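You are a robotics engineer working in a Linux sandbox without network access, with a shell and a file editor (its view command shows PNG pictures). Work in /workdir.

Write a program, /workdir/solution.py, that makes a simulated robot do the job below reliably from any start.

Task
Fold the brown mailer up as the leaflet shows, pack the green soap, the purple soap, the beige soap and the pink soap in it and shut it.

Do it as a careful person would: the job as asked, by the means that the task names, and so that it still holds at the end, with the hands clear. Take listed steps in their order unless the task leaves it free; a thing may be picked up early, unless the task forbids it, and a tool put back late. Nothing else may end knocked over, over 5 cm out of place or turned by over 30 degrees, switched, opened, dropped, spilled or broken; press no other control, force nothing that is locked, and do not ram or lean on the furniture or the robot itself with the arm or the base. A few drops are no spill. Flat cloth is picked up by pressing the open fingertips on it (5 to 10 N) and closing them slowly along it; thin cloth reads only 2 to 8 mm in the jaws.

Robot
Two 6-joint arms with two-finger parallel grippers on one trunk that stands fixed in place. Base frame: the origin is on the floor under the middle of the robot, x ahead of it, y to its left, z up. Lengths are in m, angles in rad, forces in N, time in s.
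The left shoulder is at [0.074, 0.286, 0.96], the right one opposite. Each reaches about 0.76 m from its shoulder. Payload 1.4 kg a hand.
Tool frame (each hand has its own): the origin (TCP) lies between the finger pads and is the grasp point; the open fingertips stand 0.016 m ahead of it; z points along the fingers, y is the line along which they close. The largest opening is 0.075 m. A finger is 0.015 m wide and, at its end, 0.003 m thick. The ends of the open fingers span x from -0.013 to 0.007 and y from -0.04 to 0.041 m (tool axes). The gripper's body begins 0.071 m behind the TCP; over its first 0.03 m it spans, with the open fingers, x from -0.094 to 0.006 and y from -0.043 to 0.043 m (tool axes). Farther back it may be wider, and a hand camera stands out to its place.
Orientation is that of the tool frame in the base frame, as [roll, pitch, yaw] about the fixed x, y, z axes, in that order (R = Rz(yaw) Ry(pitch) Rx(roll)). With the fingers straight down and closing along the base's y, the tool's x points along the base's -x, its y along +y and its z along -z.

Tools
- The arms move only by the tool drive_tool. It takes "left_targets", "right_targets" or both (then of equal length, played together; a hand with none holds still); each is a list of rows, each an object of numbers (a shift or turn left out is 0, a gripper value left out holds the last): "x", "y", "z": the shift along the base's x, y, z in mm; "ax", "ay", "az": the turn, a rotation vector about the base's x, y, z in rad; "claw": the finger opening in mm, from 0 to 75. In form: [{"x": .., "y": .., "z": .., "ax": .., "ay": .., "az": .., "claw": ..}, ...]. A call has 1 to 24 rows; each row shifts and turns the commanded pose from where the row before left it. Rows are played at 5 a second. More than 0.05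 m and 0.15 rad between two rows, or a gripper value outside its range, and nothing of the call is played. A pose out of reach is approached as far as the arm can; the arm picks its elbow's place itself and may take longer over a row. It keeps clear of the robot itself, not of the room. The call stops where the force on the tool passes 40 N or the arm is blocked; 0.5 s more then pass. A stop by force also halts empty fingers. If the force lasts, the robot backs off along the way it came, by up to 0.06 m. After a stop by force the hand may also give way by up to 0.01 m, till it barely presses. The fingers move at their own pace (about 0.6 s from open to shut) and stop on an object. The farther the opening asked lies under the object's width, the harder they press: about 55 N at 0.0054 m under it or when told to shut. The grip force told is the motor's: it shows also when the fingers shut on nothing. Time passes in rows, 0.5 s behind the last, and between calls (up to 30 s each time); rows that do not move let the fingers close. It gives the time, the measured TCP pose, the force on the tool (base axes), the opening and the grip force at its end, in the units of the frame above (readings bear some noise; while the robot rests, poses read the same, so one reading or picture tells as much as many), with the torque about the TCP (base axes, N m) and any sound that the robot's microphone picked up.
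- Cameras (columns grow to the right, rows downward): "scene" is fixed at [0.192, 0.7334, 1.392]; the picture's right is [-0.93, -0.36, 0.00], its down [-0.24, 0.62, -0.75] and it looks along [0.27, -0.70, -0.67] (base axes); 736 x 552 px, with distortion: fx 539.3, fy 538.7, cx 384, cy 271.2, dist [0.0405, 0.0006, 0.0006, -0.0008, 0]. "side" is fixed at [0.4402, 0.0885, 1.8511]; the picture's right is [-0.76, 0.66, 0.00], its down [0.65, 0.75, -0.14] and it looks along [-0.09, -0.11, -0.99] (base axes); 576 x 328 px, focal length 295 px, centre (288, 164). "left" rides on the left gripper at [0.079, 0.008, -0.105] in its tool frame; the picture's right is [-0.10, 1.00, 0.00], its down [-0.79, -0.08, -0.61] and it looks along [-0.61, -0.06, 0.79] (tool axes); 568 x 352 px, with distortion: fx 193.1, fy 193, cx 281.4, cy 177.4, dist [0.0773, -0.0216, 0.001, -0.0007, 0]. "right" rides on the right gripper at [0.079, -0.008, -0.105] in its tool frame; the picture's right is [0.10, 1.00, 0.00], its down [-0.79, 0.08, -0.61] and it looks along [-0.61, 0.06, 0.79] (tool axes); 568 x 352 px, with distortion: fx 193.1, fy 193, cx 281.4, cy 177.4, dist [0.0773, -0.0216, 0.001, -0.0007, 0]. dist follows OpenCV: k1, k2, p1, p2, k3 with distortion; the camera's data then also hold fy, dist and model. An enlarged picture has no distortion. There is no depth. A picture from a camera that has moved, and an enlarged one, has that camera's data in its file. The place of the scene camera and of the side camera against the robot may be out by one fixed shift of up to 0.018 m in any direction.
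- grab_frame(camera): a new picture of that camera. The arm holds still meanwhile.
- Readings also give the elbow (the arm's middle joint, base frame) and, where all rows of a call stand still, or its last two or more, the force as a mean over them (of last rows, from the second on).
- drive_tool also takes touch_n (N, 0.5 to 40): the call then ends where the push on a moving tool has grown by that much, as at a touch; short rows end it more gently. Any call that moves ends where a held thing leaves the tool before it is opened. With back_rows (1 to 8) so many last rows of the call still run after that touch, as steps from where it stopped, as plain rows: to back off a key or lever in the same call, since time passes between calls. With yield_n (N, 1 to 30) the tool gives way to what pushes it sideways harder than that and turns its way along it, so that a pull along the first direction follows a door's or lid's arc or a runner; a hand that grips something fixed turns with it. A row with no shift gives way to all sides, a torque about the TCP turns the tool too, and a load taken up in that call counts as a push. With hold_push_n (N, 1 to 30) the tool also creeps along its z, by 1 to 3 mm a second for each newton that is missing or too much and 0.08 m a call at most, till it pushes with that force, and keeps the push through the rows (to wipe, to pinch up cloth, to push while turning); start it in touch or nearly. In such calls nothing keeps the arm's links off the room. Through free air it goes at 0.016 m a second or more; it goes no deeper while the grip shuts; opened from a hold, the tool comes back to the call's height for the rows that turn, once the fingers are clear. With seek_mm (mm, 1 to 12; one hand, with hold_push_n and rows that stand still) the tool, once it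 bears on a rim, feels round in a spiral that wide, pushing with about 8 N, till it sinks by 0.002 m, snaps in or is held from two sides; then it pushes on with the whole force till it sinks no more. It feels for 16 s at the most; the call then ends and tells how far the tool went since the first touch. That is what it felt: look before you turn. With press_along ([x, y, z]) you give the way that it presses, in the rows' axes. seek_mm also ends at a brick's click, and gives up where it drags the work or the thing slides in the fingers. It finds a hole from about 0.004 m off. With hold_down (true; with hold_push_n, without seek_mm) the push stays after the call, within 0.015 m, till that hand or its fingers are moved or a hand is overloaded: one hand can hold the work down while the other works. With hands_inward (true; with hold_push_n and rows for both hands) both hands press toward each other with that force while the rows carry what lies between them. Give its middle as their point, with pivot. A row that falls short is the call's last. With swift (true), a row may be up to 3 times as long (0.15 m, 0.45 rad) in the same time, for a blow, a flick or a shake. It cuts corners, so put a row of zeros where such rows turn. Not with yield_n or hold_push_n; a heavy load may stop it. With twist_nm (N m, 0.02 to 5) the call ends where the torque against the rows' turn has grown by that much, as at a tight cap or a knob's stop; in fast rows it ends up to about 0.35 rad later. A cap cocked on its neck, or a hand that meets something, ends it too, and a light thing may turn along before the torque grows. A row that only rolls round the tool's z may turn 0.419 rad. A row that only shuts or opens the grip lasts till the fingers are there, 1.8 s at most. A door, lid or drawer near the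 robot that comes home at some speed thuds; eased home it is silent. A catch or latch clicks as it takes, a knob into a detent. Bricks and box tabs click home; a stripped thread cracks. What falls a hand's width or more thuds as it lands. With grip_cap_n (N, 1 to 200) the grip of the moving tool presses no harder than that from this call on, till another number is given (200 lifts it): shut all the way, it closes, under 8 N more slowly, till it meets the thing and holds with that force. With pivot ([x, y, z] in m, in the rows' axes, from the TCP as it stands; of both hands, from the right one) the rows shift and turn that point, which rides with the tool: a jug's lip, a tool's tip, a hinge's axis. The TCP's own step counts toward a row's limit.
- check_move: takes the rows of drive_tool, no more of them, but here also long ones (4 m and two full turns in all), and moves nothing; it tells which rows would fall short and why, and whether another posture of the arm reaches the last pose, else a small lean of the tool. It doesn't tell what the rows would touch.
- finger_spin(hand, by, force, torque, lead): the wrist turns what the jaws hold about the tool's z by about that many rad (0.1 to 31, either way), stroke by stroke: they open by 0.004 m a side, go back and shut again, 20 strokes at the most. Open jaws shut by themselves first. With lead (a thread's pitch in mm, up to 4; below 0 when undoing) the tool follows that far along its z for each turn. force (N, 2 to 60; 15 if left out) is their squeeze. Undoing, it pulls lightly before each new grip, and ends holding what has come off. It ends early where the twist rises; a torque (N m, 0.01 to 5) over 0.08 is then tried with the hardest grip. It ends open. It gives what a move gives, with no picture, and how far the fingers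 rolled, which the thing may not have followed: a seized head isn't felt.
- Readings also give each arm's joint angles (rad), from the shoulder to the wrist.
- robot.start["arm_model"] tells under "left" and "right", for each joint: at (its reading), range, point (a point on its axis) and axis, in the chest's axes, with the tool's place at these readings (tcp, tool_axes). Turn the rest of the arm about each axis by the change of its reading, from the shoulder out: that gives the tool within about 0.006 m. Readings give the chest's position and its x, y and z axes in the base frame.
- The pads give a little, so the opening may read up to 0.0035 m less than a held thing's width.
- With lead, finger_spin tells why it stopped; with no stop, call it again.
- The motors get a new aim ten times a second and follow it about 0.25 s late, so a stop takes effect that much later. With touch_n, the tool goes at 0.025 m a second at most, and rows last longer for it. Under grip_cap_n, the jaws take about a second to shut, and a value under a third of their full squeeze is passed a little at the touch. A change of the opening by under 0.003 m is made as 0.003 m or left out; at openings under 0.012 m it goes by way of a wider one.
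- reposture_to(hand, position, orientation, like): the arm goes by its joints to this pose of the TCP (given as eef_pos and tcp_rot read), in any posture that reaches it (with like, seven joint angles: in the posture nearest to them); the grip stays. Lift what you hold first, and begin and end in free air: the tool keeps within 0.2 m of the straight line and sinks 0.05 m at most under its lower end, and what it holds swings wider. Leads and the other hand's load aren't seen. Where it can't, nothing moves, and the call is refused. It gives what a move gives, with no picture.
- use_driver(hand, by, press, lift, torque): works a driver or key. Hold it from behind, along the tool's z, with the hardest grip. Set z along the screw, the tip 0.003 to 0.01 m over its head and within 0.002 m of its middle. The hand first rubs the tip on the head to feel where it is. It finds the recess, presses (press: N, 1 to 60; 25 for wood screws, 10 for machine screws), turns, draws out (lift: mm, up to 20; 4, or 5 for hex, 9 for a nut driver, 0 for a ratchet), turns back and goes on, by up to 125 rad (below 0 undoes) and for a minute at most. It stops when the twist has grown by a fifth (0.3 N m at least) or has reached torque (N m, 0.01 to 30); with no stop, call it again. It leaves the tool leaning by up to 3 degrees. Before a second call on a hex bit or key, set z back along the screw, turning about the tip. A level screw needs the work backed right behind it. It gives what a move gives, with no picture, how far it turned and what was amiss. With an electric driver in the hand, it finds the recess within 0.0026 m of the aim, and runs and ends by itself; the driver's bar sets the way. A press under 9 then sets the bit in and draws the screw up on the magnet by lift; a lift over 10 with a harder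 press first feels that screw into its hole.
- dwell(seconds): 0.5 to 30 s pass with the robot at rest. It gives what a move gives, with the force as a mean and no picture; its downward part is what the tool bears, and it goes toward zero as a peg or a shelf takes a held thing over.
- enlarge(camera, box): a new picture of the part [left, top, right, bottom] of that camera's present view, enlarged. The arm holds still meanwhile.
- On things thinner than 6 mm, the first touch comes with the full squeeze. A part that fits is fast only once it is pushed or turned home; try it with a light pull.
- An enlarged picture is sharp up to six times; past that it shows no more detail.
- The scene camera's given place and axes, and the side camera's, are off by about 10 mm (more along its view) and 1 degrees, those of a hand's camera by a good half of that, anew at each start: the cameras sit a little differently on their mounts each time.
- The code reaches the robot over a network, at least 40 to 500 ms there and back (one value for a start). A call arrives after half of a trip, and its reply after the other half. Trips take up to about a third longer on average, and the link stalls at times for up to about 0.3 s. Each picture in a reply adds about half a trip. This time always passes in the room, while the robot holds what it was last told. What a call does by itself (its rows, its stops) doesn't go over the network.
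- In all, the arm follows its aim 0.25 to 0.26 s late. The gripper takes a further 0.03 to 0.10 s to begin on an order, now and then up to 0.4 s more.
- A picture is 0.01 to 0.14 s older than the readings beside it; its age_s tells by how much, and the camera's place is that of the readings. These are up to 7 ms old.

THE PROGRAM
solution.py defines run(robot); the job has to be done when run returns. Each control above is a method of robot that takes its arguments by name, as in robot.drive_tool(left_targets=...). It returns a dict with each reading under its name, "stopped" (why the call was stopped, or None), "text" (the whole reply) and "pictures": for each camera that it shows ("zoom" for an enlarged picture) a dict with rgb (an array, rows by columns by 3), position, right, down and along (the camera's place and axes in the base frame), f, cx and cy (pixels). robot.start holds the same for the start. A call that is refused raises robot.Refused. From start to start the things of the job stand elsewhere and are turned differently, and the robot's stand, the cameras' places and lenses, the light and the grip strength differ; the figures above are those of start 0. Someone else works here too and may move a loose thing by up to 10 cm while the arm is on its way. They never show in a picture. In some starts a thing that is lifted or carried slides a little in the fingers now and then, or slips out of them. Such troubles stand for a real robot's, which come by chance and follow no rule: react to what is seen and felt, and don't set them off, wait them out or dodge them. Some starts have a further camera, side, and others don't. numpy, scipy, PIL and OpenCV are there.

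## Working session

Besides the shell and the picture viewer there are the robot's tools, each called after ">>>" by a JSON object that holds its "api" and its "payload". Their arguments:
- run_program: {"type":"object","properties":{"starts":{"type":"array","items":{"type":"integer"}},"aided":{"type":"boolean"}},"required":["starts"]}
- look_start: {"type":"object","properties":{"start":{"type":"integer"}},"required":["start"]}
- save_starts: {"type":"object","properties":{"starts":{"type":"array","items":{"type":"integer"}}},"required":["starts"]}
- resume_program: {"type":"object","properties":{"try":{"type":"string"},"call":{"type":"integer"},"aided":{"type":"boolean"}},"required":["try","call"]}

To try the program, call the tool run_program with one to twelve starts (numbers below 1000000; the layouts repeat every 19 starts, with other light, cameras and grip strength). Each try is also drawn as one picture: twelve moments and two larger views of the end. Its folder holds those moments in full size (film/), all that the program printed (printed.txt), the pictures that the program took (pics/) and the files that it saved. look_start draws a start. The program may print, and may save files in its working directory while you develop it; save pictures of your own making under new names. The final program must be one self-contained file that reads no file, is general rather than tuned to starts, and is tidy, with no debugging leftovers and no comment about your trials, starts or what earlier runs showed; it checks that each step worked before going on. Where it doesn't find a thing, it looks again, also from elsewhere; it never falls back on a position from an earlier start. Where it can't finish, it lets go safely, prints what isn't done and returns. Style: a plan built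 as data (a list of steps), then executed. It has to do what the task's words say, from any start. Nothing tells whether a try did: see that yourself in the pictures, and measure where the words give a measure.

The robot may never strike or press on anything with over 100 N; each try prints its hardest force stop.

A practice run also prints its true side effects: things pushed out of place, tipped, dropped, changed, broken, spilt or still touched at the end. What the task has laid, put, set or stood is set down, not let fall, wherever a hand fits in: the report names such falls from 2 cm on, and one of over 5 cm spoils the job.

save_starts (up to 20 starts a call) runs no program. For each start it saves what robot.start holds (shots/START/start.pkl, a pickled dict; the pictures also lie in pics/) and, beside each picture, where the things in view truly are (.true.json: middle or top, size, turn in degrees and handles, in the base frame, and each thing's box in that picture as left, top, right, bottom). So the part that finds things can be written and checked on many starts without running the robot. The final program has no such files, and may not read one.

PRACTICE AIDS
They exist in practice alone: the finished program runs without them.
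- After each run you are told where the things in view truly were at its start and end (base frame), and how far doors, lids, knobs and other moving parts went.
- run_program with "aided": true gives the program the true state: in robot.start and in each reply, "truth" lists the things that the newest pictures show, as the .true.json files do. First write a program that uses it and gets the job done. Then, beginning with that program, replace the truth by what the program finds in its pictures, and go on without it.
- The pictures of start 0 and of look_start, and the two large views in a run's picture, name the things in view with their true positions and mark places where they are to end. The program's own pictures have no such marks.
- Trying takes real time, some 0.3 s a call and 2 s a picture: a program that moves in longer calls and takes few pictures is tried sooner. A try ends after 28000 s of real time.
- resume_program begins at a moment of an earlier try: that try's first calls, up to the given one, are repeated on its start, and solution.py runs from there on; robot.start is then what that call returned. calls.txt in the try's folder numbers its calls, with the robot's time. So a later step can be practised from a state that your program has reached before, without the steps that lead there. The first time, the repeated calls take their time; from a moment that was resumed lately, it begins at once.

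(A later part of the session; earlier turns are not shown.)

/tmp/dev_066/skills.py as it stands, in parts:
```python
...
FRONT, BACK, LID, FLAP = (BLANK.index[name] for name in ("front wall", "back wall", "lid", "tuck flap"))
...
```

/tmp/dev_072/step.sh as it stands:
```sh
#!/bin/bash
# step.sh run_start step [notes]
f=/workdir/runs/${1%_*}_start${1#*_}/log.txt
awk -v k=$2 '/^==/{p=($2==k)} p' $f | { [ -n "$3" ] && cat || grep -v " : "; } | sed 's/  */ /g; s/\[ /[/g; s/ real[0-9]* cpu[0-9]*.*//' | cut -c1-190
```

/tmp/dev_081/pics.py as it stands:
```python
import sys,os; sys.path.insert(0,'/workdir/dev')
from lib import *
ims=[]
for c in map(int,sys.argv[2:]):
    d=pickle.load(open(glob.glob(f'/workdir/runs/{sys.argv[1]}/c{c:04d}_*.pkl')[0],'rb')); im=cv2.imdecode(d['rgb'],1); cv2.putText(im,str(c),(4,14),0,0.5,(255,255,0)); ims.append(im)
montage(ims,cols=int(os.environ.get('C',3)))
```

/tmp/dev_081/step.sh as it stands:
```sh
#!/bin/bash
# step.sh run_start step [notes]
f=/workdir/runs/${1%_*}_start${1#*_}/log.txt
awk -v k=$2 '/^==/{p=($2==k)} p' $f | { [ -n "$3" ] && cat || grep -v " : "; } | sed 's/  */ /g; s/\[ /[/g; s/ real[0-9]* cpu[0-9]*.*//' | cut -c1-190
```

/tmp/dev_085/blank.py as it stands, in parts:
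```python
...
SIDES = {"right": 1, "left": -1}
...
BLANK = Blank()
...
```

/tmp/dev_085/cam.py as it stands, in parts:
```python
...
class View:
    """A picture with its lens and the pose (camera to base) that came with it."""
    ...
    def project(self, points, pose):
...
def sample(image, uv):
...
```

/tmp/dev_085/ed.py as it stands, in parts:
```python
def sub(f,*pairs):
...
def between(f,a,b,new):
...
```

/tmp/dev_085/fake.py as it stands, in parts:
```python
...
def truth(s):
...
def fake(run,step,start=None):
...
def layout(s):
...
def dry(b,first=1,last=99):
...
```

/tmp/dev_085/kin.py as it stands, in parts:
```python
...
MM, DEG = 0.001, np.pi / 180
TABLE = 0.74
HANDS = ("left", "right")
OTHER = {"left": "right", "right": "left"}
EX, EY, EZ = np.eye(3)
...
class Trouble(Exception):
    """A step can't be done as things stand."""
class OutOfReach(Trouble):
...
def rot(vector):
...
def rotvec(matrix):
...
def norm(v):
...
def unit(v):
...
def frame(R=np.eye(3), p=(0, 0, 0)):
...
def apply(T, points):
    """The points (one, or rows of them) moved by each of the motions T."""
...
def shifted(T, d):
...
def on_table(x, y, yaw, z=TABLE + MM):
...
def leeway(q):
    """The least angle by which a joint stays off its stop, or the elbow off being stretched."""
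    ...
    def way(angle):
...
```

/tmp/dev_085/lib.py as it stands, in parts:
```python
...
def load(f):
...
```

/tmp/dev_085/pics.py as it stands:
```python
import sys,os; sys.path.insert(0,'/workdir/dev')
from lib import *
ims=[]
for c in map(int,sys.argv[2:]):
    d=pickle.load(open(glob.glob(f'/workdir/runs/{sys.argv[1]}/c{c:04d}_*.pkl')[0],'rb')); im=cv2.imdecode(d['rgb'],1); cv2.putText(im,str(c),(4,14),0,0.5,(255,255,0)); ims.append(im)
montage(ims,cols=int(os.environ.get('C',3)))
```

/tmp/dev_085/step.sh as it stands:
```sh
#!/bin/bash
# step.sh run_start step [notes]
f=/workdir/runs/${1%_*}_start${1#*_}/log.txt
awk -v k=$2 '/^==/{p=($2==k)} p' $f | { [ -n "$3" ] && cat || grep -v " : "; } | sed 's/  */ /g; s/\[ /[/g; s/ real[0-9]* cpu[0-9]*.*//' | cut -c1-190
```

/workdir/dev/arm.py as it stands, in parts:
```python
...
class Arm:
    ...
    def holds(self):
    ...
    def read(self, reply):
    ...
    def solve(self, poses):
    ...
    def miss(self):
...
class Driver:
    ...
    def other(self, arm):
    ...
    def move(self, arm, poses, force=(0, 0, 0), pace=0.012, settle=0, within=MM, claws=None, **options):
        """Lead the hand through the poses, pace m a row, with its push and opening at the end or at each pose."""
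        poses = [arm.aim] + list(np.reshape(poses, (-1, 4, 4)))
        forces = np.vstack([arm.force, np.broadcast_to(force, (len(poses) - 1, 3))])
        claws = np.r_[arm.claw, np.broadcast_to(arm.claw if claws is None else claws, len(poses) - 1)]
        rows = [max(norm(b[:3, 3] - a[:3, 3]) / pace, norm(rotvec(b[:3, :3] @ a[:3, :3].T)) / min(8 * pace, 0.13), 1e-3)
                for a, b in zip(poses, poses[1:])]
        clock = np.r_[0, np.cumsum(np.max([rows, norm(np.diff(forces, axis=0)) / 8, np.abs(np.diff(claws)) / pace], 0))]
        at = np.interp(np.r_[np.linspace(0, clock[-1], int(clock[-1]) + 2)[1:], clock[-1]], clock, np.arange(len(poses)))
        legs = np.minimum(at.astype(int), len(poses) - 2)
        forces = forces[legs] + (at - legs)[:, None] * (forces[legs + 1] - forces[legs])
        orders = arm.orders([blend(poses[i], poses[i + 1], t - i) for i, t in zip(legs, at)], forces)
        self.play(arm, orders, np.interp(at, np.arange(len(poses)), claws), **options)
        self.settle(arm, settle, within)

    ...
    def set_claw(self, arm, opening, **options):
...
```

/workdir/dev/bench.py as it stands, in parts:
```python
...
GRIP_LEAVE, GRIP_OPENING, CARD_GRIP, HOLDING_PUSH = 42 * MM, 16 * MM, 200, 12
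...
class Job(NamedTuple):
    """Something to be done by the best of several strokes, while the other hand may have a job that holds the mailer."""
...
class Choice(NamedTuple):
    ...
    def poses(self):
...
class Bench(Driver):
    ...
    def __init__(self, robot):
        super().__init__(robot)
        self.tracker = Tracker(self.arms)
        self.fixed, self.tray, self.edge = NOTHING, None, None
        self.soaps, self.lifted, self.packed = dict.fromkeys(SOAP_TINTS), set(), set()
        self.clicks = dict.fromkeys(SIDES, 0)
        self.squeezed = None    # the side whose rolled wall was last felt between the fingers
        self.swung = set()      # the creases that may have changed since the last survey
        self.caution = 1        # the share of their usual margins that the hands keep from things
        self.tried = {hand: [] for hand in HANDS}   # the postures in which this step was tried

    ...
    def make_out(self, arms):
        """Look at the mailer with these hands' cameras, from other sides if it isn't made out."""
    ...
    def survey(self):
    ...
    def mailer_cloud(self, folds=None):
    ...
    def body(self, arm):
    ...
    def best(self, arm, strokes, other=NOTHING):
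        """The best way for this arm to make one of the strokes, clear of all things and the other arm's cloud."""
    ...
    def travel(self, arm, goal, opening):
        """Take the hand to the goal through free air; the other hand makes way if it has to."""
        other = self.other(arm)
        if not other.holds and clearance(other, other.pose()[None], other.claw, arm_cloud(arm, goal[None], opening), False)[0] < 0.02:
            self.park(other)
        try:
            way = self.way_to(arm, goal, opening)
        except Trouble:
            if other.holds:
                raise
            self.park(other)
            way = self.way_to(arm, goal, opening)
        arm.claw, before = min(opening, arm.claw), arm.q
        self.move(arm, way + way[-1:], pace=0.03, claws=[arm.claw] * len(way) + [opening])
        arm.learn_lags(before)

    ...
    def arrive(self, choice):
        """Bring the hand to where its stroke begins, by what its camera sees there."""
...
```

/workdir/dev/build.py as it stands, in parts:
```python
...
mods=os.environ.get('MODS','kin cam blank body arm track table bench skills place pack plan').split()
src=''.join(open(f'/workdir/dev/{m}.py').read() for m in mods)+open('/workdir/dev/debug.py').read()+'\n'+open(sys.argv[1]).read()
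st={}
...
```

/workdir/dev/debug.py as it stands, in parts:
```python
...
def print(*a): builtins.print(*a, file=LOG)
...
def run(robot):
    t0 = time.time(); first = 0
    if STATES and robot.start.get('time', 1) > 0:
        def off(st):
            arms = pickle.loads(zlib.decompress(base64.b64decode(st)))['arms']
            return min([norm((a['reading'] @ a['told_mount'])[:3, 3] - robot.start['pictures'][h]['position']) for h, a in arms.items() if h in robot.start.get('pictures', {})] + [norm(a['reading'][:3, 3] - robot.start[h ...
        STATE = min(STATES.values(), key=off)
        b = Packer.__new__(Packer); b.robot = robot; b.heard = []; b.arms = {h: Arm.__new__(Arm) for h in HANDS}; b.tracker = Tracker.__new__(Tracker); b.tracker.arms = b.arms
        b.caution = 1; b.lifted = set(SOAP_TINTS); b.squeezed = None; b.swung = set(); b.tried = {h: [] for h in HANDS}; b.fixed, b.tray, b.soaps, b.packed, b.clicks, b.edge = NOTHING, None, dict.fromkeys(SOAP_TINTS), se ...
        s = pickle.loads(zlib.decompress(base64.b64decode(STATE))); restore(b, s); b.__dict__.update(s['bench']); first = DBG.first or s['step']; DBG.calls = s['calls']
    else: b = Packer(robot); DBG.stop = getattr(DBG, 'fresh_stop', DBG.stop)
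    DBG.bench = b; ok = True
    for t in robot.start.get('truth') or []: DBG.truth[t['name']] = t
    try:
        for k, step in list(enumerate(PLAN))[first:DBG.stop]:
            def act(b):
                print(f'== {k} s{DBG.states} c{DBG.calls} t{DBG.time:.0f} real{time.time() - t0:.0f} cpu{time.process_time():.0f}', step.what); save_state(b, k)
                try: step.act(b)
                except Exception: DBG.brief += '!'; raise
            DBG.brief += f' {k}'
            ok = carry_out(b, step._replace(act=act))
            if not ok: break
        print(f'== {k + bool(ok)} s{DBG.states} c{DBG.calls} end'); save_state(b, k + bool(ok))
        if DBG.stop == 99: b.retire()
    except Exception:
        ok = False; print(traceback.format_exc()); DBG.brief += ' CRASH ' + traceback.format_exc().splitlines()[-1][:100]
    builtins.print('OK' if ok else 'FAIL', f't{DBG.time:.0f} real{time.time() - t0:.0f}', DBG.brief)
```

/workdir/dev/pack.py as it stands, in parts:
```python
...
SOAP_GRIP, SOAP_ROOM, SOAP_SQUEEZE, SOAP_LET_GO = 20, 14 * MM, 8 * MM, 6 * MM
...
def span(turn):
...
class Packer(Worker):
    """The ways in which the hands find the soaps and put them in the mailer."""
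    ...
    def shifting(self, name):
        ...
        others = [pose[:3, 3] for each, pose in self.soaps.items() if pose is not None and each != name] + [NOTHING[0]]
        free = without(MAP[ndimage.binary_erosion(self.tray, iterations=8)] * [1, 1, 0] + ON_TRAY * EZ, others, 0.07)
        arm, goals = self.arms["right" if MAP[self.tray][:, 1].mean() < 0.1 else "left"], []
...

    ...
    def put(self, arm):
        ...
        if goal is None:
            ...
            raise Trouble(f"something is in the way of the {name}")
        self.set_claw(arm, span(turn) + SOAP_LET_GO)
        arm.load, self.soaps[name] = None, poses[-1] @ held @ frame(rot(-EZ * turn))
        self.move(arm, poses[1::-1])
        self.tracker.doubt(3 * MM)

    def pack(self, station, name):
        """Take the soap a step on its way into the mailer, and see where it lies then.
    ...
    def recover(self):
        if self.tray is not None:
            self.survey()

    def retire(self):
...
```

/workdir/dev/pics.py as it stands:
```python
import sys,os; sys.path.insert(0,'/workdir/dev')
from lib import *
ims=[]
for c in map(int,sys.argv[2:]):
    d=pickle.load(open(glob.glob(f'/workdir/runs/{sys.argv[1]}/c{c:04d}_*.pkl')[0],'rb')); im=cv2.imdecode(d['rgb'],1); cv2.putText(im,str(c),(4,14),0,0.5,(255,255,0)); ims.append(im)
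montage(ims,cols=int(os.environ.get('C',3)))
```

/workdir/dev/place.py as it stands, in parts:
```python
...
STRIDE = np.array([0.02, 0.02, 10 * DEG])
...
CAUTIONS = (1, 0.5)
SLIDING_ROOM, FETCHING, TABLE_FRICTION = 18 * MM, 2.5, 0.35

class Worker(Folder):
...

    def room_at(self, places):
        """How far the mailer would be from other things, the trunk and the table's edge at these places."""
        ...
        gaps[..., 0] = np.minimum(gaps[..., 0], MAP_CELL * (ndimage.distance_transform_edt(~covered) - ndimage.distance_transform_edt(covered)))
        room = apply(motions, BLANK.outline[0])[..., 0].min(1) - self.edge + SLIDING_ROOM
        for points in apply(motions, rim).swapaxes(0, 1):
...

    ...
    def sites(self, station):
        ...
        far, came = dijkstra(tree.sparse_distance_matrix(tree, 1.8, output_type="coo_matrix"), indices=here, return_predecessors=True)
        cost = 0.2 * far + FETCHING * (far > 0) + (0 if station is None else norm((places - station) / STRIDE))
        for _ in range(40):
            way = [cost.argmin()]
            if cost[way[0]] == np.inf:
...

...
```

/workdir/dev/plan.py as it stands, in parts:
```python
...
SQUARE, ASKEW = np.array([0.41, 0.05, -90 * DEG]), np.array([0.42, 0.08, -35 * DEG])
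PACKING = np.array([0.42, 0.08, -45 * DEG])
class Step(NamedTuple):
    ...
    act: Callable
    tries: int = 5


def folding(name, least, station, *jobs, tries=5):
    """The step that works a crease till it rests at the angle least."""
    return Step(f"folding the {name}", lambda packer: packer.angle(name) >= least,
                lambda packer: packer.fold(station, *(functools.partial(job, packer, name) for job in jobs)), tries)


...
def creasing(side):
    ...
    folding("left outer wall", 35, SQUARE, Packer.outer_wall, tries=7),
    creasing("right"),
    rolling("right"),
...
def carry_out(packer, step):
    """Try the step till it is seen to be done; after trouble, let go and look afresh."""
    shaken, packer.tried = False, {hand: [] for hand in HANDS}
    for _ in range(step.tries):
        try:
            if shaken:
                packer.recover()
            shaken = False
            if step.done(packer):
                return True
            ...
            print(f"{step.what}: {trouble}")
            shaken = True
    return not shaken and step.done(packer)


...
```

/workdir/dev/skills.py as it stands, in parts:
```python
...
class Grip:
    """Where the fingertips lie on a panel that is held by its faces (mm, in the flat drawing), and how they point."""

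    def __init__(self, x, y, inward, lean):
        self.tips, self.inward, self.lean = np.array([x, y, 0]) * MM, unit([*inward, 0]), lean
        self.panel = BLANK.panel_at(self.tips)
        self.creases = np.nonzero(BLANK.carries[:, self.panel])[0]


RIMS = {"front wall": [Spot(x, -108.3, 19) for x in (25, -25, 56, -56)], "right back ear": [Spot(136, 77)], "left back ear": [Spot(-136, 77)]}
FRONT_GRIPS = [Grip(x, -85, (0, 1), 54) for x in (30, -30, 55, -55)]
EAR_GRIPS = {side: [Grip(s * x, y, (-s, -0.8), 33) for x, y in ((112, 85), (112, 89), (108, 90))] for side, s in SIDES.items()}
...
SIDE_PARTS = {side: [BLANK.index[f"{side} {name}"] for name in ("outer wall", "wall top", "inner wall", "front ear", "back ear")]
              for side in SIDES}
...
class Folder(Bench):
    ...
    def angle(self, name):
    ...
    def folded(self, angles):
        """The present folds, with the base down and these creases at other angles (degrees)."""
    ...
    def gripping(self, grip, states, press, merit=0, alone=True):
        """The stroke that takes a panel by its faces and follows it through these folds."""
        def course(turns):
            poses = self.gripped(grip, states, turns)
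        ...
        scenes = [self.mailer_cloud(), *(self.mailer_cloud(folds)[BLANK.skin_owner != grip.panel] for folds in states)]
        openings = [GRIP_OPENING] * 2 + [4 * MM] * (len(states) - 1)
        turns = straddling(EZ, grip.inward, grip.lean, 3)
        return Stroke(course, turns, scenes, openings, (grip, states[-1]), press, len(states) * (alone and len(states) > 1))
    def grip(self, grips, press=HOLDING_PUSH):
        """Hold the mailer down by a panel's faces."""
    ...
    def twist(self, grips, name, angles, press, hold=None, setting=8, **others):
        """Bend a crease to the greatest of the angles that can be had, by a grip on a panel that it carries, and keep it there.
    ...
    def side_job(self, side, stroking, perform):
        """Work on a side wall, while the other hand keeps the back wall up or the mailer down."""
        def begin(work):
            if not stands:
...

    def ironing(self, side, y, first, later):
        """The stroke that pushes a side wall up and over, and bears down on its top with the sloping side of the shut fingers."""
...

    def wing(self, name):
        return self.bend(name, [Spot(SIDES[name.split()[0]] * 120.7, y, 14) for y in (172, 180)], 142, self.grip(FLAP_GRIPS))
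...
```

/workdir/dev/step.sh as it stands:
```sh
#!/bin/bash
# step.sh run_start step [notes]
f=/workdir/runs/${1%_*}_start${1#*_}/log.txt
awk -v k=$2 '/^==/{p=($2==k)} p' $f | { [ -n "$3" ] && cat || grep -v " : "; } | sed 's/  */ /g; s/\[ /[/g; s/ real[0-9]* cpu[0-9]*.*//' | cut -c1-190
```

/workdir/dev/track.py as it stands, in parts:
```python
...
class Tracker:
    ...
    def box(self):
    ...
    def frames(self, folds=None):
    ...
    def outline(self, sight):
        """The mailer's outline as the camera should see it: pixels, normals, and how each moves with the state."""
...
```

```bash
cd /workdir; dev/step.sh 089_56 5 1| cut -c1-170 | head -70; dev/step.sh 089_58 4 | cut -c1-200 | head -20; dev/step.sh 089_44 1 | cut -c1-200 | head -20;  dev/step.sh 089_43 1 | cut -c1-200 | head -20
```

```text
== 5 s8 c243 t479
 c243 held_back_wall at[373 188 -90] l s-0.1 z[1 -1 -10] x[0 -10 1] | hold r s2.9 z[-3 0 -10] x[10 0 -3]
 c246 look r 0.94 d1.4
folding the back wall: the fingers missed the card
 c257 survey 0.93 d21.9 M(345,196,0,-92,0)
== 5 s9 c257 t508
 c257 held_back_wall at[354 198 -91] l s-1.4 z[1 -1 -10] x[0 -10 1] | hold r s2.8 z[-5 0 -9] x[9 0 -5]
 c260 look r 0.92 d0.9
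 c267 look l 0.37 d0.4 fw=89(95) M(347,196,6,-92,6)
 c273 : miss[0.7 3.4 0.8] lead[0. 0. 0.]
 c274 : miss[0.2 5.1 2.2] lead[-0.4 -2. 0. ]
 c275 : miss[-1.1 5.6 5. ] lead[-0.6 -5.1 0. ]
 c276 : miss[-1.9 3. 7.5] lead[0.1 -8.4 0. ]
 c277 : miss[-4.5 1.8 7.4] lead[1.2 -10.2 0. ]
 c278 : miss[-3.9 2.8 12.1] lead[3.9 -11.3 0. ]
 c278 . twisted tip[-88. 47.3 53.2] w1.6 g57 F[0 -6 -1] fw=89(102) bw=62(61) M(334,197,8,-90,11)
 c285 look l 0.36 d0.0 fw=89(133) bw=34(-15) lid=-0(-3) lbe=85(76) lwg=-0(-3) M(307,182,11,-91,40)
folding the back wall: the fingers missed the card
 c299 survey 0.84 d32.5 fw=86 bw=-0(-6) lbe=70(76) M(308,167,1,-86,5)
== 5 s10 c299 t593
 c299 carry at[318 168 -85] l s2.6 z[-1 1 -10] x[-10 0 1] 
 c303 look l 0.70 d0.2
 c313 . carried miss[-1.4 3.7 1.9] tip[125.6 5.6 30.7] w2.0 g57 F[2 1 -10] fw=86(89) M(367,111,4,-75,3)
 c321 survey 0.89 d3.0 lbe=73(76) lfe=-12
 c321 held_back_wall at[376 114 -75] l s-1.1 z[3 -2 -9] x[0 -10 2] | hold r s2.9 z[-3 1 -10] x[10 0 -3]
 c324 look r 0.80 d3.0
 c332 look l 0.79 d3.8
 c337 : miss[1. -0.8 -4.2] lead[0. 0. 0.]
 c338 : miss[0.5 -0.2 -3.9] lead[-0.6 0.5 0. ]
 c339 : miss[0.1 1.2 -3.9] lead[-0.9 0.6 0. ]
 c340 : miss[-0.6 1.4 -1.6] lead[-1. -0.1 0. ]
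 c341 : miss[-0.7 2.7 -0.5] lead[-0.6 -1. 0. ]
 c342 : miss[-0.8 1.7 0.4] lead[-0.2 -2.6 0. ]
 c342 . twisted tip[-92.8 53.9 41. ] w1.6 g57 F[-6 -12 10] bw=62(58) lbe=73(73) lwg=-0(0)
 c349 look l 0.84 d3.5 fw=86(86) bw=25 M(367,113,0,-75,0)
 c354 : miss[1.3 1. 0.1] lead[0. 0. 0.]
 c355 : miss[1.1 0.3 -0.3] lead[-0.8 -0.6 0. ]
 c356 : miss[1.1 0.2 -0.8] lead[-1.4 -0.8 0. ]
 c357 : miss[0.7 -0.7 0.5] lead[-2.1 -0.9 0. ]
 c358 : miss[-0. -0.1 -1.2] lead[-2.5 -0.5 0. ]
 c359 : miss[0. -0.4 1.3] lead[-2.5 -0.4 0. ]
 c359 . twisted tip[-92.1 37.7 37.6] w1.6 g56 F[-6 -10 10] bw=83
 c372 survey 0.90 d2.6 bw=36 M(372,116,0,-77,0)
== 5 s11 c372 t746
 c372 twist at[381 119 -76] l s2.1 z[0 1 -10] x[0 -10 -1] 
 c375 look l 0.91 d0.9 lid=-0(0)
 c381 : miss[-3.7 -1.4 -4.3] lead[0. 0. 0.]
 c382 : miss[-3.7 -0.8 -4.2] lead[2.2 0.8 0. ]
 c383 : miss[-3.3 -0.5 -4.1] lead[4.4 1.3 0. ]
 c384 : miss[-3.2 -0.4 -3.9] lead[6.4 1.6 0. ]
 c385 : miss[-2.2 0.4 -4.3] lead[8.3 1.9 0. ]
 c386 : miss[1.6 -0.8 -4.5] lead[9.7 1.6 0. ]
 c386 . twisted tip[87. 31.7 31.5] w1.6 g57 F[2 -1 -4] bw=83(82) rbe=87(84) M(375,118,2,-80,1)
 c395 survey 0.90 d6.7 bw=43 M(371,118,0,-79,0)
== 4 s6 c175 t328
 c175 pinch at[408 124 -49] l s2.2 z[0 3 -10] x[0 -10 -3] 
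 c177 look l 0.90 d0.7
 c186 . up tip[-97.7 76. 20.8] w54.4 g5 F[4 0 -16] lbe=-0(49) M(413,126,0,-49,0)
 c191 survey 0.98 d1.6 lbe=22(21) M(415,123,0,-49,0)
== 4 s7 c191 t362
 c191 bend at[408 122 -49] l s3.8 z[7 0 -7] x[0 -10 0] | hold r s2.8 z[1 5 -9] x[-2 -8 -5]
 c193 look r 0.94 d0.6
 !! c199 stopped: stopped in row 15 (left hand): the force on the tool passed its limit at 57 N (the readings are from after the
 [('l', array([365.7, 284.6, 750.8]), [-0.2, -0.3, 0.2]), ('r', array([467.3, 121.9, 749.7]), [-0.5, -1.2, 4.4])]
folding the left back ear: stopped in row 15 (left hand): the force on the tool passed its limit at 57 N (the readings are from after the stop); the commanded pose is now the measured one
 c209 survey 0.98 d0.6
== 4 s8 c209 t397
 c209 bend at[408 123 -49] l s3.7 z[7 3 -7] x[4 -9 0] | hold r s2.1 z[1 5 -9] x[-2 -8 -5]
 c211 look r 0.94 d0.5
 c218 look l 0.90 d0.8
 c225 . set miss[-1.1 0.1 -1.3] tip[-129.3 76.7 5.4] w0.0 g39 F[2 0 -3]
 c236 . bent holder[0.1 -0. 0. ] tip[-53.7 76.9 24.8] w0.0 g39 F[5 2 -5] lbe=86(145)
 c248 survey 0.98 d0.9 lbe=87(86)
== 1 s1 c29 t43
 c29 pinch at[484 373 -88] l s0.7 z[-5 0 -9] x[9 0 -5] 
 c31 look l 0.95 d15.3
 c40 . up tip[-54.5 -65. 14.1] w50.8 g0 F[0 3 -15]
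 c46 survey 0.98 d10.3
== 1 s2 c46 t80
 c46 pinch at[472 377 -87] l s1.2 z[1 0 -10] x[10 0 1] 
 c50 look l 0.94 d2.1
 c59 . up tip[56.3 -75.3 13.7] w50.7 g4 F[-1 2 -19] fw=0(39)
 !! c60 stopped: stopped in row 2 (left hand): the force on the tool passed its limit at 45 N (the readings are from after the 
 [('l', array([399.2, 318.2, 765.8]), [-3.1, 1.1, 8.0]), ('r', array([340.9, -472. , 942.9]), [-0.3, -0.4, 0.5])]
raising a panel to hold the blank by: stopped in row 2 (left hand): the force on the tool passed its limit at 45 N (the readings are from after the stop); the commanded pose is now the measu
 !! c65 left hand o: row 2 (row 2: joint 4 at its end (1 is at the shoulder); short by 0.009 m and 0.0 rad)
 !! c68 left hand o: row 1 (row 1: joint 4 at its end (1 is at the shoulder); short by 0.014 m and 0.07 rad)
 c76 survey 0.98 d5.6 fw=15(14) M(485,382,0,-88,0)
== 1 s3 c76 t135
 c76 pinch at[480 379 -88] l s2.6 z[0 3 -10] x[0 -10 -3] 
 c80 look l 0.96 d1.8
 c90 . up tip[96.4 77.6 15.5] w50.8 g5 F[-5 -2 -15] rbe=-1(43)
 c97 survey 0.97 d5.0 rbe=17(17) M(483,387,0,-88,0)
== 1 s1 c26 t40
 c26 pinch at[435 183 -95] l s1.5 z[6 0 -8] x[-8 0 -6] 
 c28 look l 0.95 d4.9
 c38 . up tip[54.6 -63.3 19. ] w52.5 g0 F[0 4 -15]
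 c45 survey 0.98 d9.9
== 1 s2 c45 t86
 c45 pinch at[435 179 -96] l s1.5 z[2 0 -10] x[10 0 2] 
 c48 look l 0.90 d1.9
 c57 . up tip[53.7 -71.8 14.8] w52.5 g0 F[-1 4 -15] fw=0(14)
 c63 survey 0.98 d2.1 fw=14
== 1 s3 c63 t130
 c63 pinch at[437 180 -96] l s1.4 z[0 0 -10] x[10 0 0] 
 c65 look l 0.95 d1.5
 c73 . up tip[-56.5 -71.6 15.2] w51.4 g1 F[-1 1 -20] fw=14(52) M(440,180,0,-96,0)
 c78 survey 0.99 d0.5 fw=23
== 1 s4 c78 t164
 c78 bend at[439 180 -97] r s2.5 z[-5 2 -8] x[8 4 -4] | hold l s3.1 z[0 0 -10] x[0 -10 0]
 c80 look l 0.93 d1.9
 !! c87 stopped: stopped in row 4 (right hand): the force on the tool passed its limit at 40 N (the readings are from after the
 [('l', array([471.3, 216.2, 743.7]), [0.1, 0.4, 4.2]), ('r', array([316.4, 119.6, 743.4]), [-0.7, -0.3, 0.5])]
```

```bash
cd /workdir; grep -o "c[0-9]* stopped: stopped in row [0-9]* ([a-z]* hand): the force on the tool passed its limit at [0-9]* N" runs/0[78]*/log.txt | awk '{print $1, $6, $(NF-1)}' | sed 's/runs.//; s/.log.txt//' | sort -k3 -n | tail -22; sed -n '193,200p' runs/089_start58/calls.txt; ls runs/089_start58 | grep -v pkl
```

```text
070_start0:c440 4 40
072_start1:c638 5 40
074_start0:c165 2 40
074_start1:c858 1 40
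074_start5:c72 3 40
089_start43:c87 4 40
089_start52:c843 1 40
085_start39:c447 2 41
085_start37:c493 3 42
085_start48:c427 2 42
085_start39:c559 3 44
089_start44:c60 2 45
085_start37:c531 3 46
085_start39:c525 3 46
072_start1:c699 7 57
089_start58:c199 15 57
193 368.0 s grab_frame
194 369.2 s drive_tool
195 370.1 s drive_tool
196 371.5 s drive_tool
197 372.7 s drive_tool
198 373.9 s drive_tool
199 377.9 s drive_tool
200 378.7 s reposture_to
calls.txt
film
film.png
log.txt
pics
printed.txt
solution.py
```

```bash
cd /workdir; rm -rf /tmp/dev_089; cp -r dev /tmp/dev_089; grep -h -A1 "twisted" runs/08[59]_start*/log.txt | grep "survey" | grep -o "bw=[0-9()]*" | sort | uniq -c | sort -k2 | tr '\n' ';'; echo; cat dev/ed.py dev/fake.py dev/dryall.sh dev/dry.py
```

```text
      2 bw=30(30);      1 bw=34(34);      2 bw=35;      1 bw=36;      2 bw=37;      1 bw=39;      4 bw=40;      3 bw=42;      1 bw=42(42);      2 bw=43;      2 bw=43(43);      3 bw=44;      3 bw=45;      2 bw=48;      1 bw=48(48);      1 bw=75(74);      1 bw=87(86);      1 bw=87(87);
def sub(f,*pairs):
    f='/workdir/dev/'+f; s=open(f).read()
    for a,b in zip(pairs[::2],pairs[1::2]):
        assert a in s,(f,a)
        s=s.replace(a,b)
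    open(f,'w').write(s)
def between(f,a,b,new):
    f='/workdir/dev/'+f; s=open(f).read(); i=s.index(a); j=s.index(b,i+1) if b else len(s)
    open(f,'w').write(s[:i]+new+s[j:])
# offline dry run: perfect arms, folds follow the first guess
import sys,os,time; sys.path.insert(0,'/workdir/dev'); os.environ.setdefault('MODS','kin cam blank body arm track table bench skills place pack plan')
from lib import *
import copy,json,traceback
np.set_printoptions(precision=1)
def truth(s):
    t={}
    for f in glob.glob(f'/workdir/shots/{s}/**/*.true.json',recursive=True): t.update({x['name']:x for x in json.load(open(f))['things']})
    return t
class R:
    class Refused(Exception): pass
class Fake(Packer):
    quiet=False; robot=R; log=''
    def play(self,arm,orders,claws,**o):
        arm.order=orders[-1]; arm.claw=float(np.clip(np.ravel(claws)[-1],0,0.075)); arm.opening=max(arm.claw,0.0017)+0.007*(o.get('grip_cap_n')==SOAP_GRIP or bool(arm.load))+0.004*(abs(arm.claw-0.003)<1e-6)
        q=arm.solve(arm.aim); arm.q=q-arm.give(q,arm.order); arm.reading=chain(arm.hand,arm.q)[0]
        self.rows=getattr(self,'rows',0)+len(orders)+5; self.heard=['click']*2
    def call(self,*a,**k): return {}
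    def probe(self,*a): pass
    note=probe
    def look(self,arm): return self.sight(arm)
    def sight(self,arm):
        class S: hidden=np.zeros(1)
        return S
    def note_soaps(self,sight,name):
        if self.soaps[name] is None:
            for n in SOAP_TINTS: self.soaps[n]=frame(rot(EZ*self.true[n]['yaw']*DEG),self.true[n]['centre'])
        if np.all(np.abs(apply(inv(self.tracker.box()),self.soaps[name][:3,3])[:2])<(0.055,0.04)): self.packed.add(name)
    def expect(self,folds,creases,slid=0):
        folds=folds.copy(); wings=[]
        for c in creases:
            if c in [LID] and self.tracker.folds[c]+0.1<folds[c]<80*DEG: folds[c]*=1.15
            if c==BACK and self.tracker.folds[c]+0.1<folds[c]<60*DEG: folds[c]-=5*DEG
        super().expect(folds,creases,slid)
    def do(self,way):
        c=way.work; nm=way.job.perform.__qualname__.split('.')[1]; self.log+=nm[0].upper() if c.arm.hand=='left' else nm[0]
        super().do(way)
        if 'carry' in way.job.perform.__qualname__: self.log+='(%d,%d,%d)'%tuple(np.round(self.tracker.place*[100,100,1/DEG]))
        if self.tracker.folds[FRONT]>70*DEG: self.tracker.folds[FRONT]=max(self.tracker.folds[FRONT],85*DEG)
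import lib; lib.fit_soap=lambda sight,name,pose,spread:(pose,1)
def fake(run,step,start=None):
    s=pickle.load(open(sorted(glob.glob(f'/workdir/runs/{run}'+('*' if start is None else f'_start{start}')))[0]+f'/state{step:02d}.pkl','rb'))
    b=Fake.__new__(Fake); b.heard=[]; b.arms={h:Arm.__new__(Arm) for h in HANDS}; b.tracker=Tracker.__new__(Tracker); b.tracker.arms=b.arms
    for h,a in b.arms.items():
        a.bent=a.load=a.lead=a.anchor=None; a.__dict__.update({k:v for k,v in s['arms'][h].items() if k!='holds'})
        if a.load: a.load=Load(*a.load)
    b.tracker.locked=np.zeros(17,bool); b.tracker.rivals=[]; b.tracker.update=lambda *a: True; b.tracker.__dict__.update(s['tracker']); b.tracker.adopt(b.tracker.state)
    b.caution=1; b.lifted=set(); b.squeezed=None; b.swung=set(); b.tried={h:[] for h in HANDS}; b.fixed,b.tray,b.soaps,b.packed,b.clicks,b.edge=NOTHING,None,dict.fromkeys(SOAP_TINTS),set(),dict.fromkeys(SIDES,0),0.2; b.__dict__.update(s['bench'])
    b.true=truth((start if start is not None else 11)%19); return b
def layout(s):
    b=fake('055',6); t=b.true=truth(s); m=t['brown mailer']; b.tracker.locked[:]=False; b.tracker.folds[:]=0; b.tracker.place[:]=*m['centre'][:2],m['yaw']*DEG
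    so=[t[n] for n in SOAP_TINTS]; mid=np.mean([s['centre'] for s in so],0); yaw=np.angle(np.mean([np.exp(1j*s['yaw']*DEG) for s in so]))
    b.tray=(np.abs((MAP-mid)@rot(EZ*yaw))[...,:2]<(0.088,0.083)).all(-1); c=b.mailer_cloud(); b.edge=c[:,0].min()
    leaf=pickle.load(open('/workdir/dev/leaflets.pkl','rb'))[s]
    b.fixed=np.vstack([leaf,rim_of(b.tray)+0.008*EZ])
    for h,a in b.arms.items(): a.aim=frame(axes(-EZ,-EX),(0.4,0.2*SIDE_OF[h],1.0)); b.play(a,[a.solve(a.aim)],0.07)
    return b
def once(act):
    def f(b):
        if b.stuck: raise Trouble('again')
        try: act(b)
        except OutOfReach: b.stuck=1; raise
    return f
Fake.stuck=0
def dry(b,first=1,last=99):
    import io,contextlib
    for k,step in list(enumerate(PLAN))[first:last]:
        b.log=''; t0=time.time(); o=io.StringIO()
        with contextlib.redirect_stdout(o): ok=carry_out(b,step._replace(act=once(step.act)))
        tr=set(l.split(': ')[-1] for l in o.getvalue().splitlines() if 'slid' not in l)
        print(f'{k}'+b.log+(f' ({time.time()-t0:.0f}s)' if time.time()-t0>20 else '')+(f' !{tr}' if tr else ''),end=' ',flush=True)
        if not ok: print('FAILED',step.what,b.tracker.place*[100,100,1/DEG]); return False
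    print('ok'); return True
def why(b,strokes,other=None):
    for st in strokes:
        poses,merit=st.course(st.turns); poses=np.array(poses); ok=np.nonzero(merit>-5)[0]
        if len(ok)>600: ok=ok[np.argsort(-merit[ok])[:600]]
        poses=poses[:,ok]; o=f'{getattr(st.about,"point",getattr(st.about,"tips",np.zeros(3)))[:2]/MM} n{len(ok)}'
        for arm in b.arms.values():
            free=leeway(arm.solve(poses)).min(0)>0.07
            tr=np.min([trunk_gap(apply(chain(arm.hand,arm.strained(arm.solve(p),st.press*(k>0)))[0],shape(o).hull)).min(1) for k,(p,o) in enumerate(zip(poses,st.openings))],0)>TRUNK_ROOM
            cl=np.array([clearance(arm,at,op,np.vstack([sc,b.things]+([] if other is None else [other]))) for at,op,sc in zip(poses,st.openings,st.scenes)])
            m=free&tr
            o+=f' | {arm.hand[0]} reach{free.sum()} +trunk{m.sum()} clear{(cl.min(0)>=1).sum()} best{cl.min(0).max():.1f} both{(m&(cl.min(0)>=1)).sum()}'+(f' {cl[:,m][:,cl[:,m].min(0).argmax()]}' if m.any() else '')
        print(o)
#!/bin/bash
cd /workdir; export OMP_NUM_THREADS=1 OPENBLAS_NUM_THREADS=1; rm -f /tmp/dry_*.txt
echo "$@" | tr ' ' '\n' | xargs -P2 -I{} sh -c 'timeout 900 python3 dev/dry.py {} > /tmp/dry_{}.txt 2>&1'
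for s in "$@"; do cat /tmp/dry_$s.txt; done
exec(open('/workdir/dev/fake.py').read())
for s in map(int,sys.argv[1:]):
    print(f'L{s}: ',end=''); dry(layout(s))
```

```bash
cd /workdir; python3 - <<'E'
import pickle,sys
sys.path.insert(0,'/workdir/dev')
import os; os.environ['MODS']='kin cam blank body arm track table bench skills place pack plan'
from lib import *
for s in (56,51,60,52,44,45):
    d=pickle.load(open(f'runs/089_start{s}/state01.pkl','rb')); print(s,d['bench']['edge'],d['tracker']['state'][34:37])
E
python3 dev/pics.py 089_start56 246 256 257 260 267 285
```

```text
56 0.2931044119911914 [ 0.42  0.26 -1.84]
51 0.35987827059236155 [ 0.48  0.27 -1.69]
60 0.33813085784291663 [ 0.48  0.26 -1.96]
52 0.18005613398092246 [ 0.38  0.2  -0.18]
44 0.37249815306268774 [ 0.48  0.37 -1.53]
45 0.16471787624364181 [ 0.29  0.25 -1.76]
```

View /tmp/m.png

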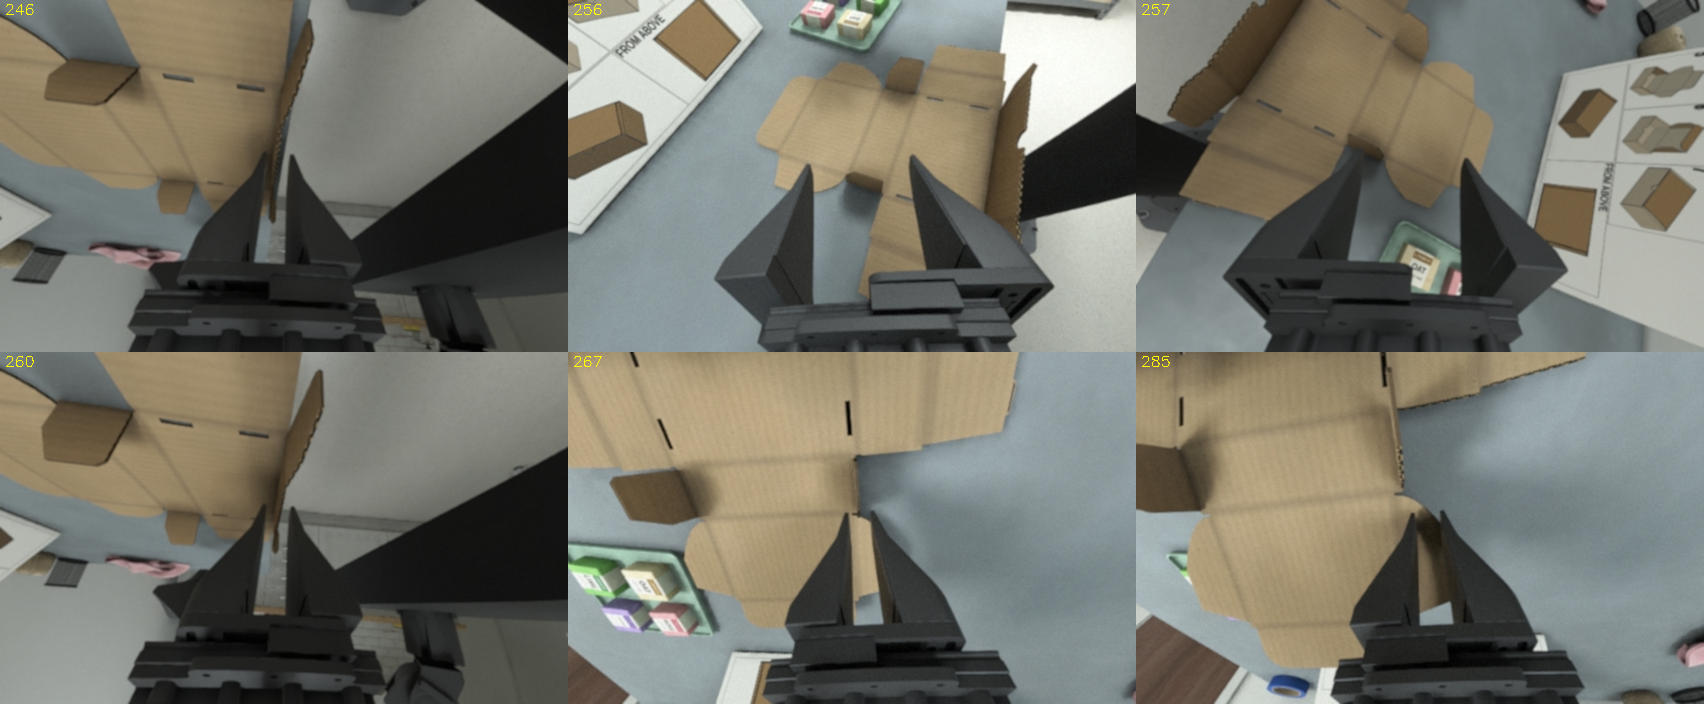

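```bash
cd /workdir; cat > /tmp/edge.py <<'E'
exec(open('/workdir/dev/fake.py').read())
for s in range(19):
    st=pickle.load(open(f'/workdir/shots/{s}/start.pkl','rb')); t=truth(s); m=t['brown mailer']
    cloud=BLANK.cloud(BLANK.frames(on_table(*m['centre'][:2],m['yaw']*DEG),np.zeros(17))); e=cloud[:,0].min()
    v=View(st['pictures']['scene']); xs=np.arange(e-0.15,e+0.05,0.002); out=[]
    for y in np.arange(-0.2,0.55,0.05):
        p=np.column_stack([xs,y+0*xs,TABLE+0*xs]); uv=v.project(p,v.pose)
        if not v.holds(uv).all(): continue
        c=np.log(sample(v.rgb,uv)+8); d=norm(c[2:]-c[:-2]); out.append(d)
    d=np.median(out,0); i=d.argmax(); mid=v.project(np.array([m['centre']]),v.pose)
    print(s,f'blank {e*1e3:.0f} edge {xs[i+1]*1e3:.0f} gap {(e-xs[i+1])*1e3:.0f} q{d[i]:.2f} yaw {m["yaw"]:.0f}',end=' | ')
E
python3 /tmp/edge.py
```

```text
0 blank 196 edge 164 gap 32 q0.99 yaw -64 | 1 blank 237 edge 145 gap 92 q0.87 yaw -19 | 2 blank 215 edge 207 gap 8 q0.71 yaw -114 | 3 blank 325 edge 295 gap 30 q0.19 yaw -112 | 4 blank 195 edge 189 gap 6 q0.41 yaw -104 | 5 blank 321 edge 267 gap 54 q0.17 yaw -96 | 6 blank 367 edge 283 gap 84 q0.23 yaw -87 | 7 blank 159 edge 205 gap -46 q0.14 yaw -103 | 8 blank 298 edge 150 gap 148 q1.64 yaw -7 | 9 blank 325 edge 265 gap 60 q0.87 yaw -59 | 10 blank 277 edge 257 gap 20 q1.51 yaw -56 | 11 blank 238 edge 90 gap 148 q1.65 yaw -109 | 12 blank 192 edge 214 gap -22 q0.05 yaw -112 | 13 blank 366 edge 346 gap 20 q0.30 yaw -96 | 14 blank 181 edge 179 gap 2 q0.56 yaw -12 | 15 blank 345 edge 327 gap 18 q0.44 yaw -115 | 16 blank 263 edge 175 gap 88 q1.36 yaw -75 | 17 blank 341 edge 309 gap 32 q0.56 yaw -103 | 18 blank 286 edge 290 gap -4 q0.75 yaw -108 | 
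```

```bash
cd /workdir; cat > /tmp/p1.py <<'E'
import sys; sys.path.insert(0,'/workdir/dev')
from ed import *
# A: grips
sub('skills.py',
'''    """Where the fingertips lie on a panel that is held by its faces (mm, in the flat drawing), and how they point."""

    def __init__(self, x, y, inward, lean):
        self.tips, self.inward, self.lean = np.array([x, y, 0]) * MM, unit([*inward, 0]), lean
''','''    """Where the fingertips lie on a panel that is held by its faces (mm, in the flat drawing), how they point, and how wide they come."""

    def __init__(self, x, y, inward, lean, opening=GRIP_OPENING):
        self.tips, self.inward, self.lean, self.opening = np.array([x, y, 0]) * MM, unit([*inward, 0]), lean, opening
''',
'Grip(x, -85, (0, 1), 54)','Grip(x, -85, (0, 1), 54, 24 * MM)',
'''        """The stroke that takes a panel by its faces and follows it through these folds."""
''','''        """The stroke that takes a panel by its faces and follows it through these folds. It gives other standing panels a wide berth."""
''',
'''        openings = [GRIP_OPENING] * 2 + [4 * MM] * (len(states) - 1)
''','''        standing, tips = scenes[1][scenes[1][:, 2] > TABLE + 0.04], apply(self.tracker.frames()[grip.panel], grip.tips)
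        scenes[1] = np.vstack([scenes[1], standing + 5 * MM * (unit((tips - standing) * [1, 1, 0]) + EZ)])
        openings = [grip.opening] * 2 + [4 * MM] * (len(states) - 1)
''')
# B: side jobs
between('skills.py','        def begin(work):','    def ironing(','''        def strokes():
            cloud = self.mailer_cloud(self.folded({"back wall": 90}))
            return [stroking(side, y * MM, cloud, cloud[~np.isin(BLANK.skin_owner, SIDE_PARTS[side])]) for y in (-8, 7, 22)]

        def begin(work):
            if not stands:
                self.make_out([work.arm])
                if leeway(work.arm.solve(work.poses())).min() < 0.04:
                    work = self.best(work.arm, strokes(), self.body(self.other(work.arm)))
                if not work or self.angle("back wall") < 79:
                    raise Trouble("the mailer has slid away under the hand")
            self.arrive(work)
            perform(work, self.tracker.box()[:3, 0] * SIDES[side])
        stands = self.angle("back wall") > 80
        hold = self.grip(FRONT_GRIPS) if stands else self.twist(EAR_GRIPS[OTHER[side]], "back wall", [90], 10, setting=1)
        return Job(strokes(), begin, SIDE_PARTS[side] + [FRONT, BACK], hold)

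''')
# C: upright
sub('skills.py','''    def wing(self, name):''','''    def upright(self, name):
        """A front wall that sags outward lifts its ears into the way of the side walls; held upright for a while, it sags less."""
        def perform(work):
            job.perform(work)
            work.arm.bent = None
        job = self.twist(FRONT_GRIPS, name, [93], 8, setting=30)
        return job._replace(perform=perform)

    def wing(self, name):''')
sub('plan.py','''    tries: int = 5


def folding(name, least, station, *jobs, tries=5):''','''    tries: int = 5
    needed: bool = True


def folding(name, least, station, *jobs, **options):''',
'for job in jobs)), tries)','for job in jobs)), **options)',
'''    creasing("right"),''','''    folding("front wall", 81.5, SQUARE, Packer.upright, tries=3, needed=False),
    creasing("right"),''',
'''    shaken, packer.tried = False, {hand: [] for hand in HANDS}
''','''    packer.tried = {hand: [] for hand in HANDS}
''',
'''            if shaken:
                packer.recover()
            shaken = False
''','''            packer.recover()
''',
'''            shaken = True
    return not shaken and step.done(packer)''','''            packer.shaken = True
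    return not step.needed or not packer.shaken and step.done(packer)''')
sub('pack.py','''        if self.tray is not None:
            self.survey()
''','''        if self.shaken and self.tray is not None:
            self.survey()
        self.shaken = False
''',
'''        self.set_claw(arm, span(turn) + SOAP_LET_GO)
        arm.load, self.soaps[name] = None, poses[-1] @ held @ frame(rot(-EZ * turn))
''','''        if arm.miss()[2] > 5 * MM:
            self.move(arm, shifted(arm.aim, arm.miss()[2] * EZ), -3 * EZ)
        arm.load, self.soaps[name] = None, poses[-1] @ held @ frame(rot(-EZ * turn))
        self.set_claw(arm, span(turn) + SOAP_LET_GO)
''','iterations=8','iterations=9')
sub('bench.py','''        self.caution = 1 ''','''        self.shaken = False     # whether something has gone wrong since then
        self.caution = 1 ''',
'''        self.move(arm, way + way[-1:], pace=0.03, claws=[arm.claw] * len(way) + [opening])
''','''        paces = np.interp(norm(np.array(way)[:, :3, 3] - goal[:3, 3]), (0.015, 0.07), (0.014, 0.03))
        self.move(arm, way + way[-1:], pace=[*paces, 0.03], claws=[arm.claw] * len(way) + [opening])
''')
sub('arm.py','''        rows = [max(norm(b[:3, 3] - a[:3, 3]) / pace, norm(rotvec(b[:3, :3] @ a[:3, :3].T)) / min(8 * pace, 0.13), 1e-3)
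                for a, b in zip(poses, poses[1:])]
''','''        rows = [max(norm(b[:3, 3] - a[:3, 3]) / stride, norm(rotvec(b[:3, :3] @ a[:3, :3].T)) / min(8 * stride, 0.13), 1e-3)
                for a, b, stride in zip(poses, poses[1:], np.broadcast_to(pace, len(poses) - 1))]
''')
# edge
sub('place.py','''    def room_at(self, places):''','''    def inset(self, places):
        """How far the base would lie from the table's edge at these places."""
        return apply(frame(rot(places[:, 2:] * EZ), places), BLANK.outline[0])[..., 0].min(1) - self.edge

    def room_at(self, places):''',
'room = apply(motions, BLANK.outline[0])[..., 0].min(1) - self.edge + SLIDING_ROOM','room = self.inset(places) + SLIDING_ROOM - 2 * LEAST_INSET',
'SLIDING_ROOM, FETCHING, TABLE_FRICTION = 18 * MM, 2.5, 0.35','SLIDING_ROOM, LEAST_INSET, FETCHING, TABLE_FRICTION = 18 * MM, 6 * MM, 2.5, 0.35',
'''        cost = 0.2 * far + FETCHING * (far > 0) + (0 if station is None else norm((places - station) / STRIDE))
''','''        cost = 0.2 * far + FETCHING * (far > 0) + (0 if station is None else norm((places - station) / STRIDE))
        cost += 4 * FETCHING * (self.inset(places) < LEAST_INSET)
''')
sub('debug.py','b.caution = 1;','b.caution = 1; b.shaken = False;')
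sub('fake.py','b.caution=1;','b.caution=1; b.shaken=False;')
E
python3 /tmp/p1.py; time dev/dryall.sh 6 7 13 15 3 14 18 17
```

```text
L6: 1Pb 2 3C(44,24,-87)Pb 4PC(48,14,-27)B 5T 6C(44,18,-97)b 7B 8C(48,20,-107)b 9C(44,14,-87)B 10 11s 12s 13S 14S 15T 16C(46,18,-77)T 17T 18tC(46,12,-97)t 19b 20B 21t 22C(48,12,-57)S 23t ok
L7: 1Pb 2C(37,22,-33)Pb 3 4PB 5C(37,18,-23)T 6C(41,24,-53)b 7C(43,26,-73)B 8C(37,26,-63)b 9C(43,18,-93)B 10 11C(45,18,-73)s 12s 13S 14S 15C(45,16,-43)t 16t 17T 18T 19C(43,16,-93)b 20B 21t 22C(45,14,-23)S 23t ok
L13: 1Pb 2C(44,21,-86)Pb 3 4PB 5C(48,19,-26)T 6C(46,19,-106)b 7B 8C(44,21,-86)b 9B 10 11C(44,13,-86)s 12s 13S 14S 15C(48,13,-56)t 16t 17tttttttt FAILED packing the beige soap [ 48.2  12.9 -56. ]
L15: 1PPb 2C(43,14,-95)b 3 4PB 5C(45,14,-75)H 6b 7B 8b 9C(45,6,-105)B 10 11c(43,6,-85)s 12s 13S 14S 15t 16t 17t 18t 19b 20B 21t 22S 23t ok
L3: 1Pb 2 3Pb 4C(44,18,-122)PB 5C(46,18,-52)T 6b 7C(44,20,-122)B 8C(42,26,-82)b 9C(42,18,-92)B 10 11C(42,16,-72)s 12s 13S 14S 15t 16t 17C(44,12,-12)t 18T 19C(42,14,-82)b 20B 21t 22C(46,12,-22)S 23t ok
L14: 1Pb 2 3C(34,13,-52)Pb 4PB 5c(36,7,-32)T 6C(44,5,-72)b 7B 8C(44,3,-52)b 9C(44,3,-72)B 10 11s 12s 13S 14S 15t 16Tt 17tt 18T 19b 20C(44,7,-82)B 21t 22C(40,9,-42)S 23t ok
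L18: 1Pb 2 3C(38,18,-88)Pb 4PB 5H 6C(38,6,-98)b 7B 8c(38,18,-78)b 9C(40,10,-108)B 10 11c(38,4,-98)s 12s 13S 14S 15c(40,10,-48)t 16t 17tt 18C(40,14,-48)tt 19C(40,6,-88)b 20B 21t 22s 23t ok
L17: 1Pb 2 3C(43,14,-93)Pb 4PB 5C(45,10,-63)H 6b 7B 8b 9C(43,6,-103)B 10 11s 12s 13S 14S 15c(45,8,-63)t 16t 17t 18t 19b 20C(43,6,-83)B 21t 22S 23t ok
real	4m10.592s
user	7m51.642s
sys	0m13.337s
```

```bash
cd /workdir; cat > /tmp/d13.py <<'E'
exec(open('/workdir/dev/fake.py').read())
b=layout(13); 
dry(b,1,17)
pickle.dump(dict(arms={h:a.__dict__ for h,a in b.arms.items()},tracker={k:v for k,v in b.tracker.__dict__.items() if k not in('arms','update')},bench={k:v for k,v in b.__dict__.items() if k not in ('arms','tracker')}),open('/tmp/L13_17.pkl','wb'))
print(b.tracker.place,b.edge)
for k in range(3):
    print({n:(np.round(p[:2,3]*1e3),round(np.degrees(np.arctan2(p[1,0],p[0,0])))) for n,p in b.soaps.items()})
    b.log=''; b.pack(PACKING,'beige soap'); print(b.log,b.packed)
E
python3 /tmp/d13.py
```

```text
1Pb 2C(44,21,-86)Pb 3 4PB 5C(48,19,-26)T 6C(46,19,-106)b 7B 8C(44,21,-86)b 9B 10 11C(44,13,-86)s 12s 13S 14S 15C(48,13,-56)t 16t ok
[ 0.5  0.1 -1. ] 0.3657248483120925
{'green soap': (array([486., 170.]), -56), 'purple soap': (array([522., 117.]), -56), 'beige soap': (array([583.,  -4.]), -49), 'pink soap': (array([633., -64.]), -46)}
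t {'purple soap', 'green soap'}
{'green soap': (array([486., 170.]), -56), 'purple soap': (array([522., 117.]), -56), 'beige soap': (array([ 575., -125.]), -71), 'pink soap': (array([633., -64.]), -46)}
t {'purple soap', 'green soap'}
{'green soap': (array([486., 170.]), -56), 'purple soap': (array([522., 117.]), -56), 'beige soap': (array([ 575., -125.]), -71), 'pink soap': (array([633., -64.]), -46)}
t {'purple soap', 'green soap'}
```

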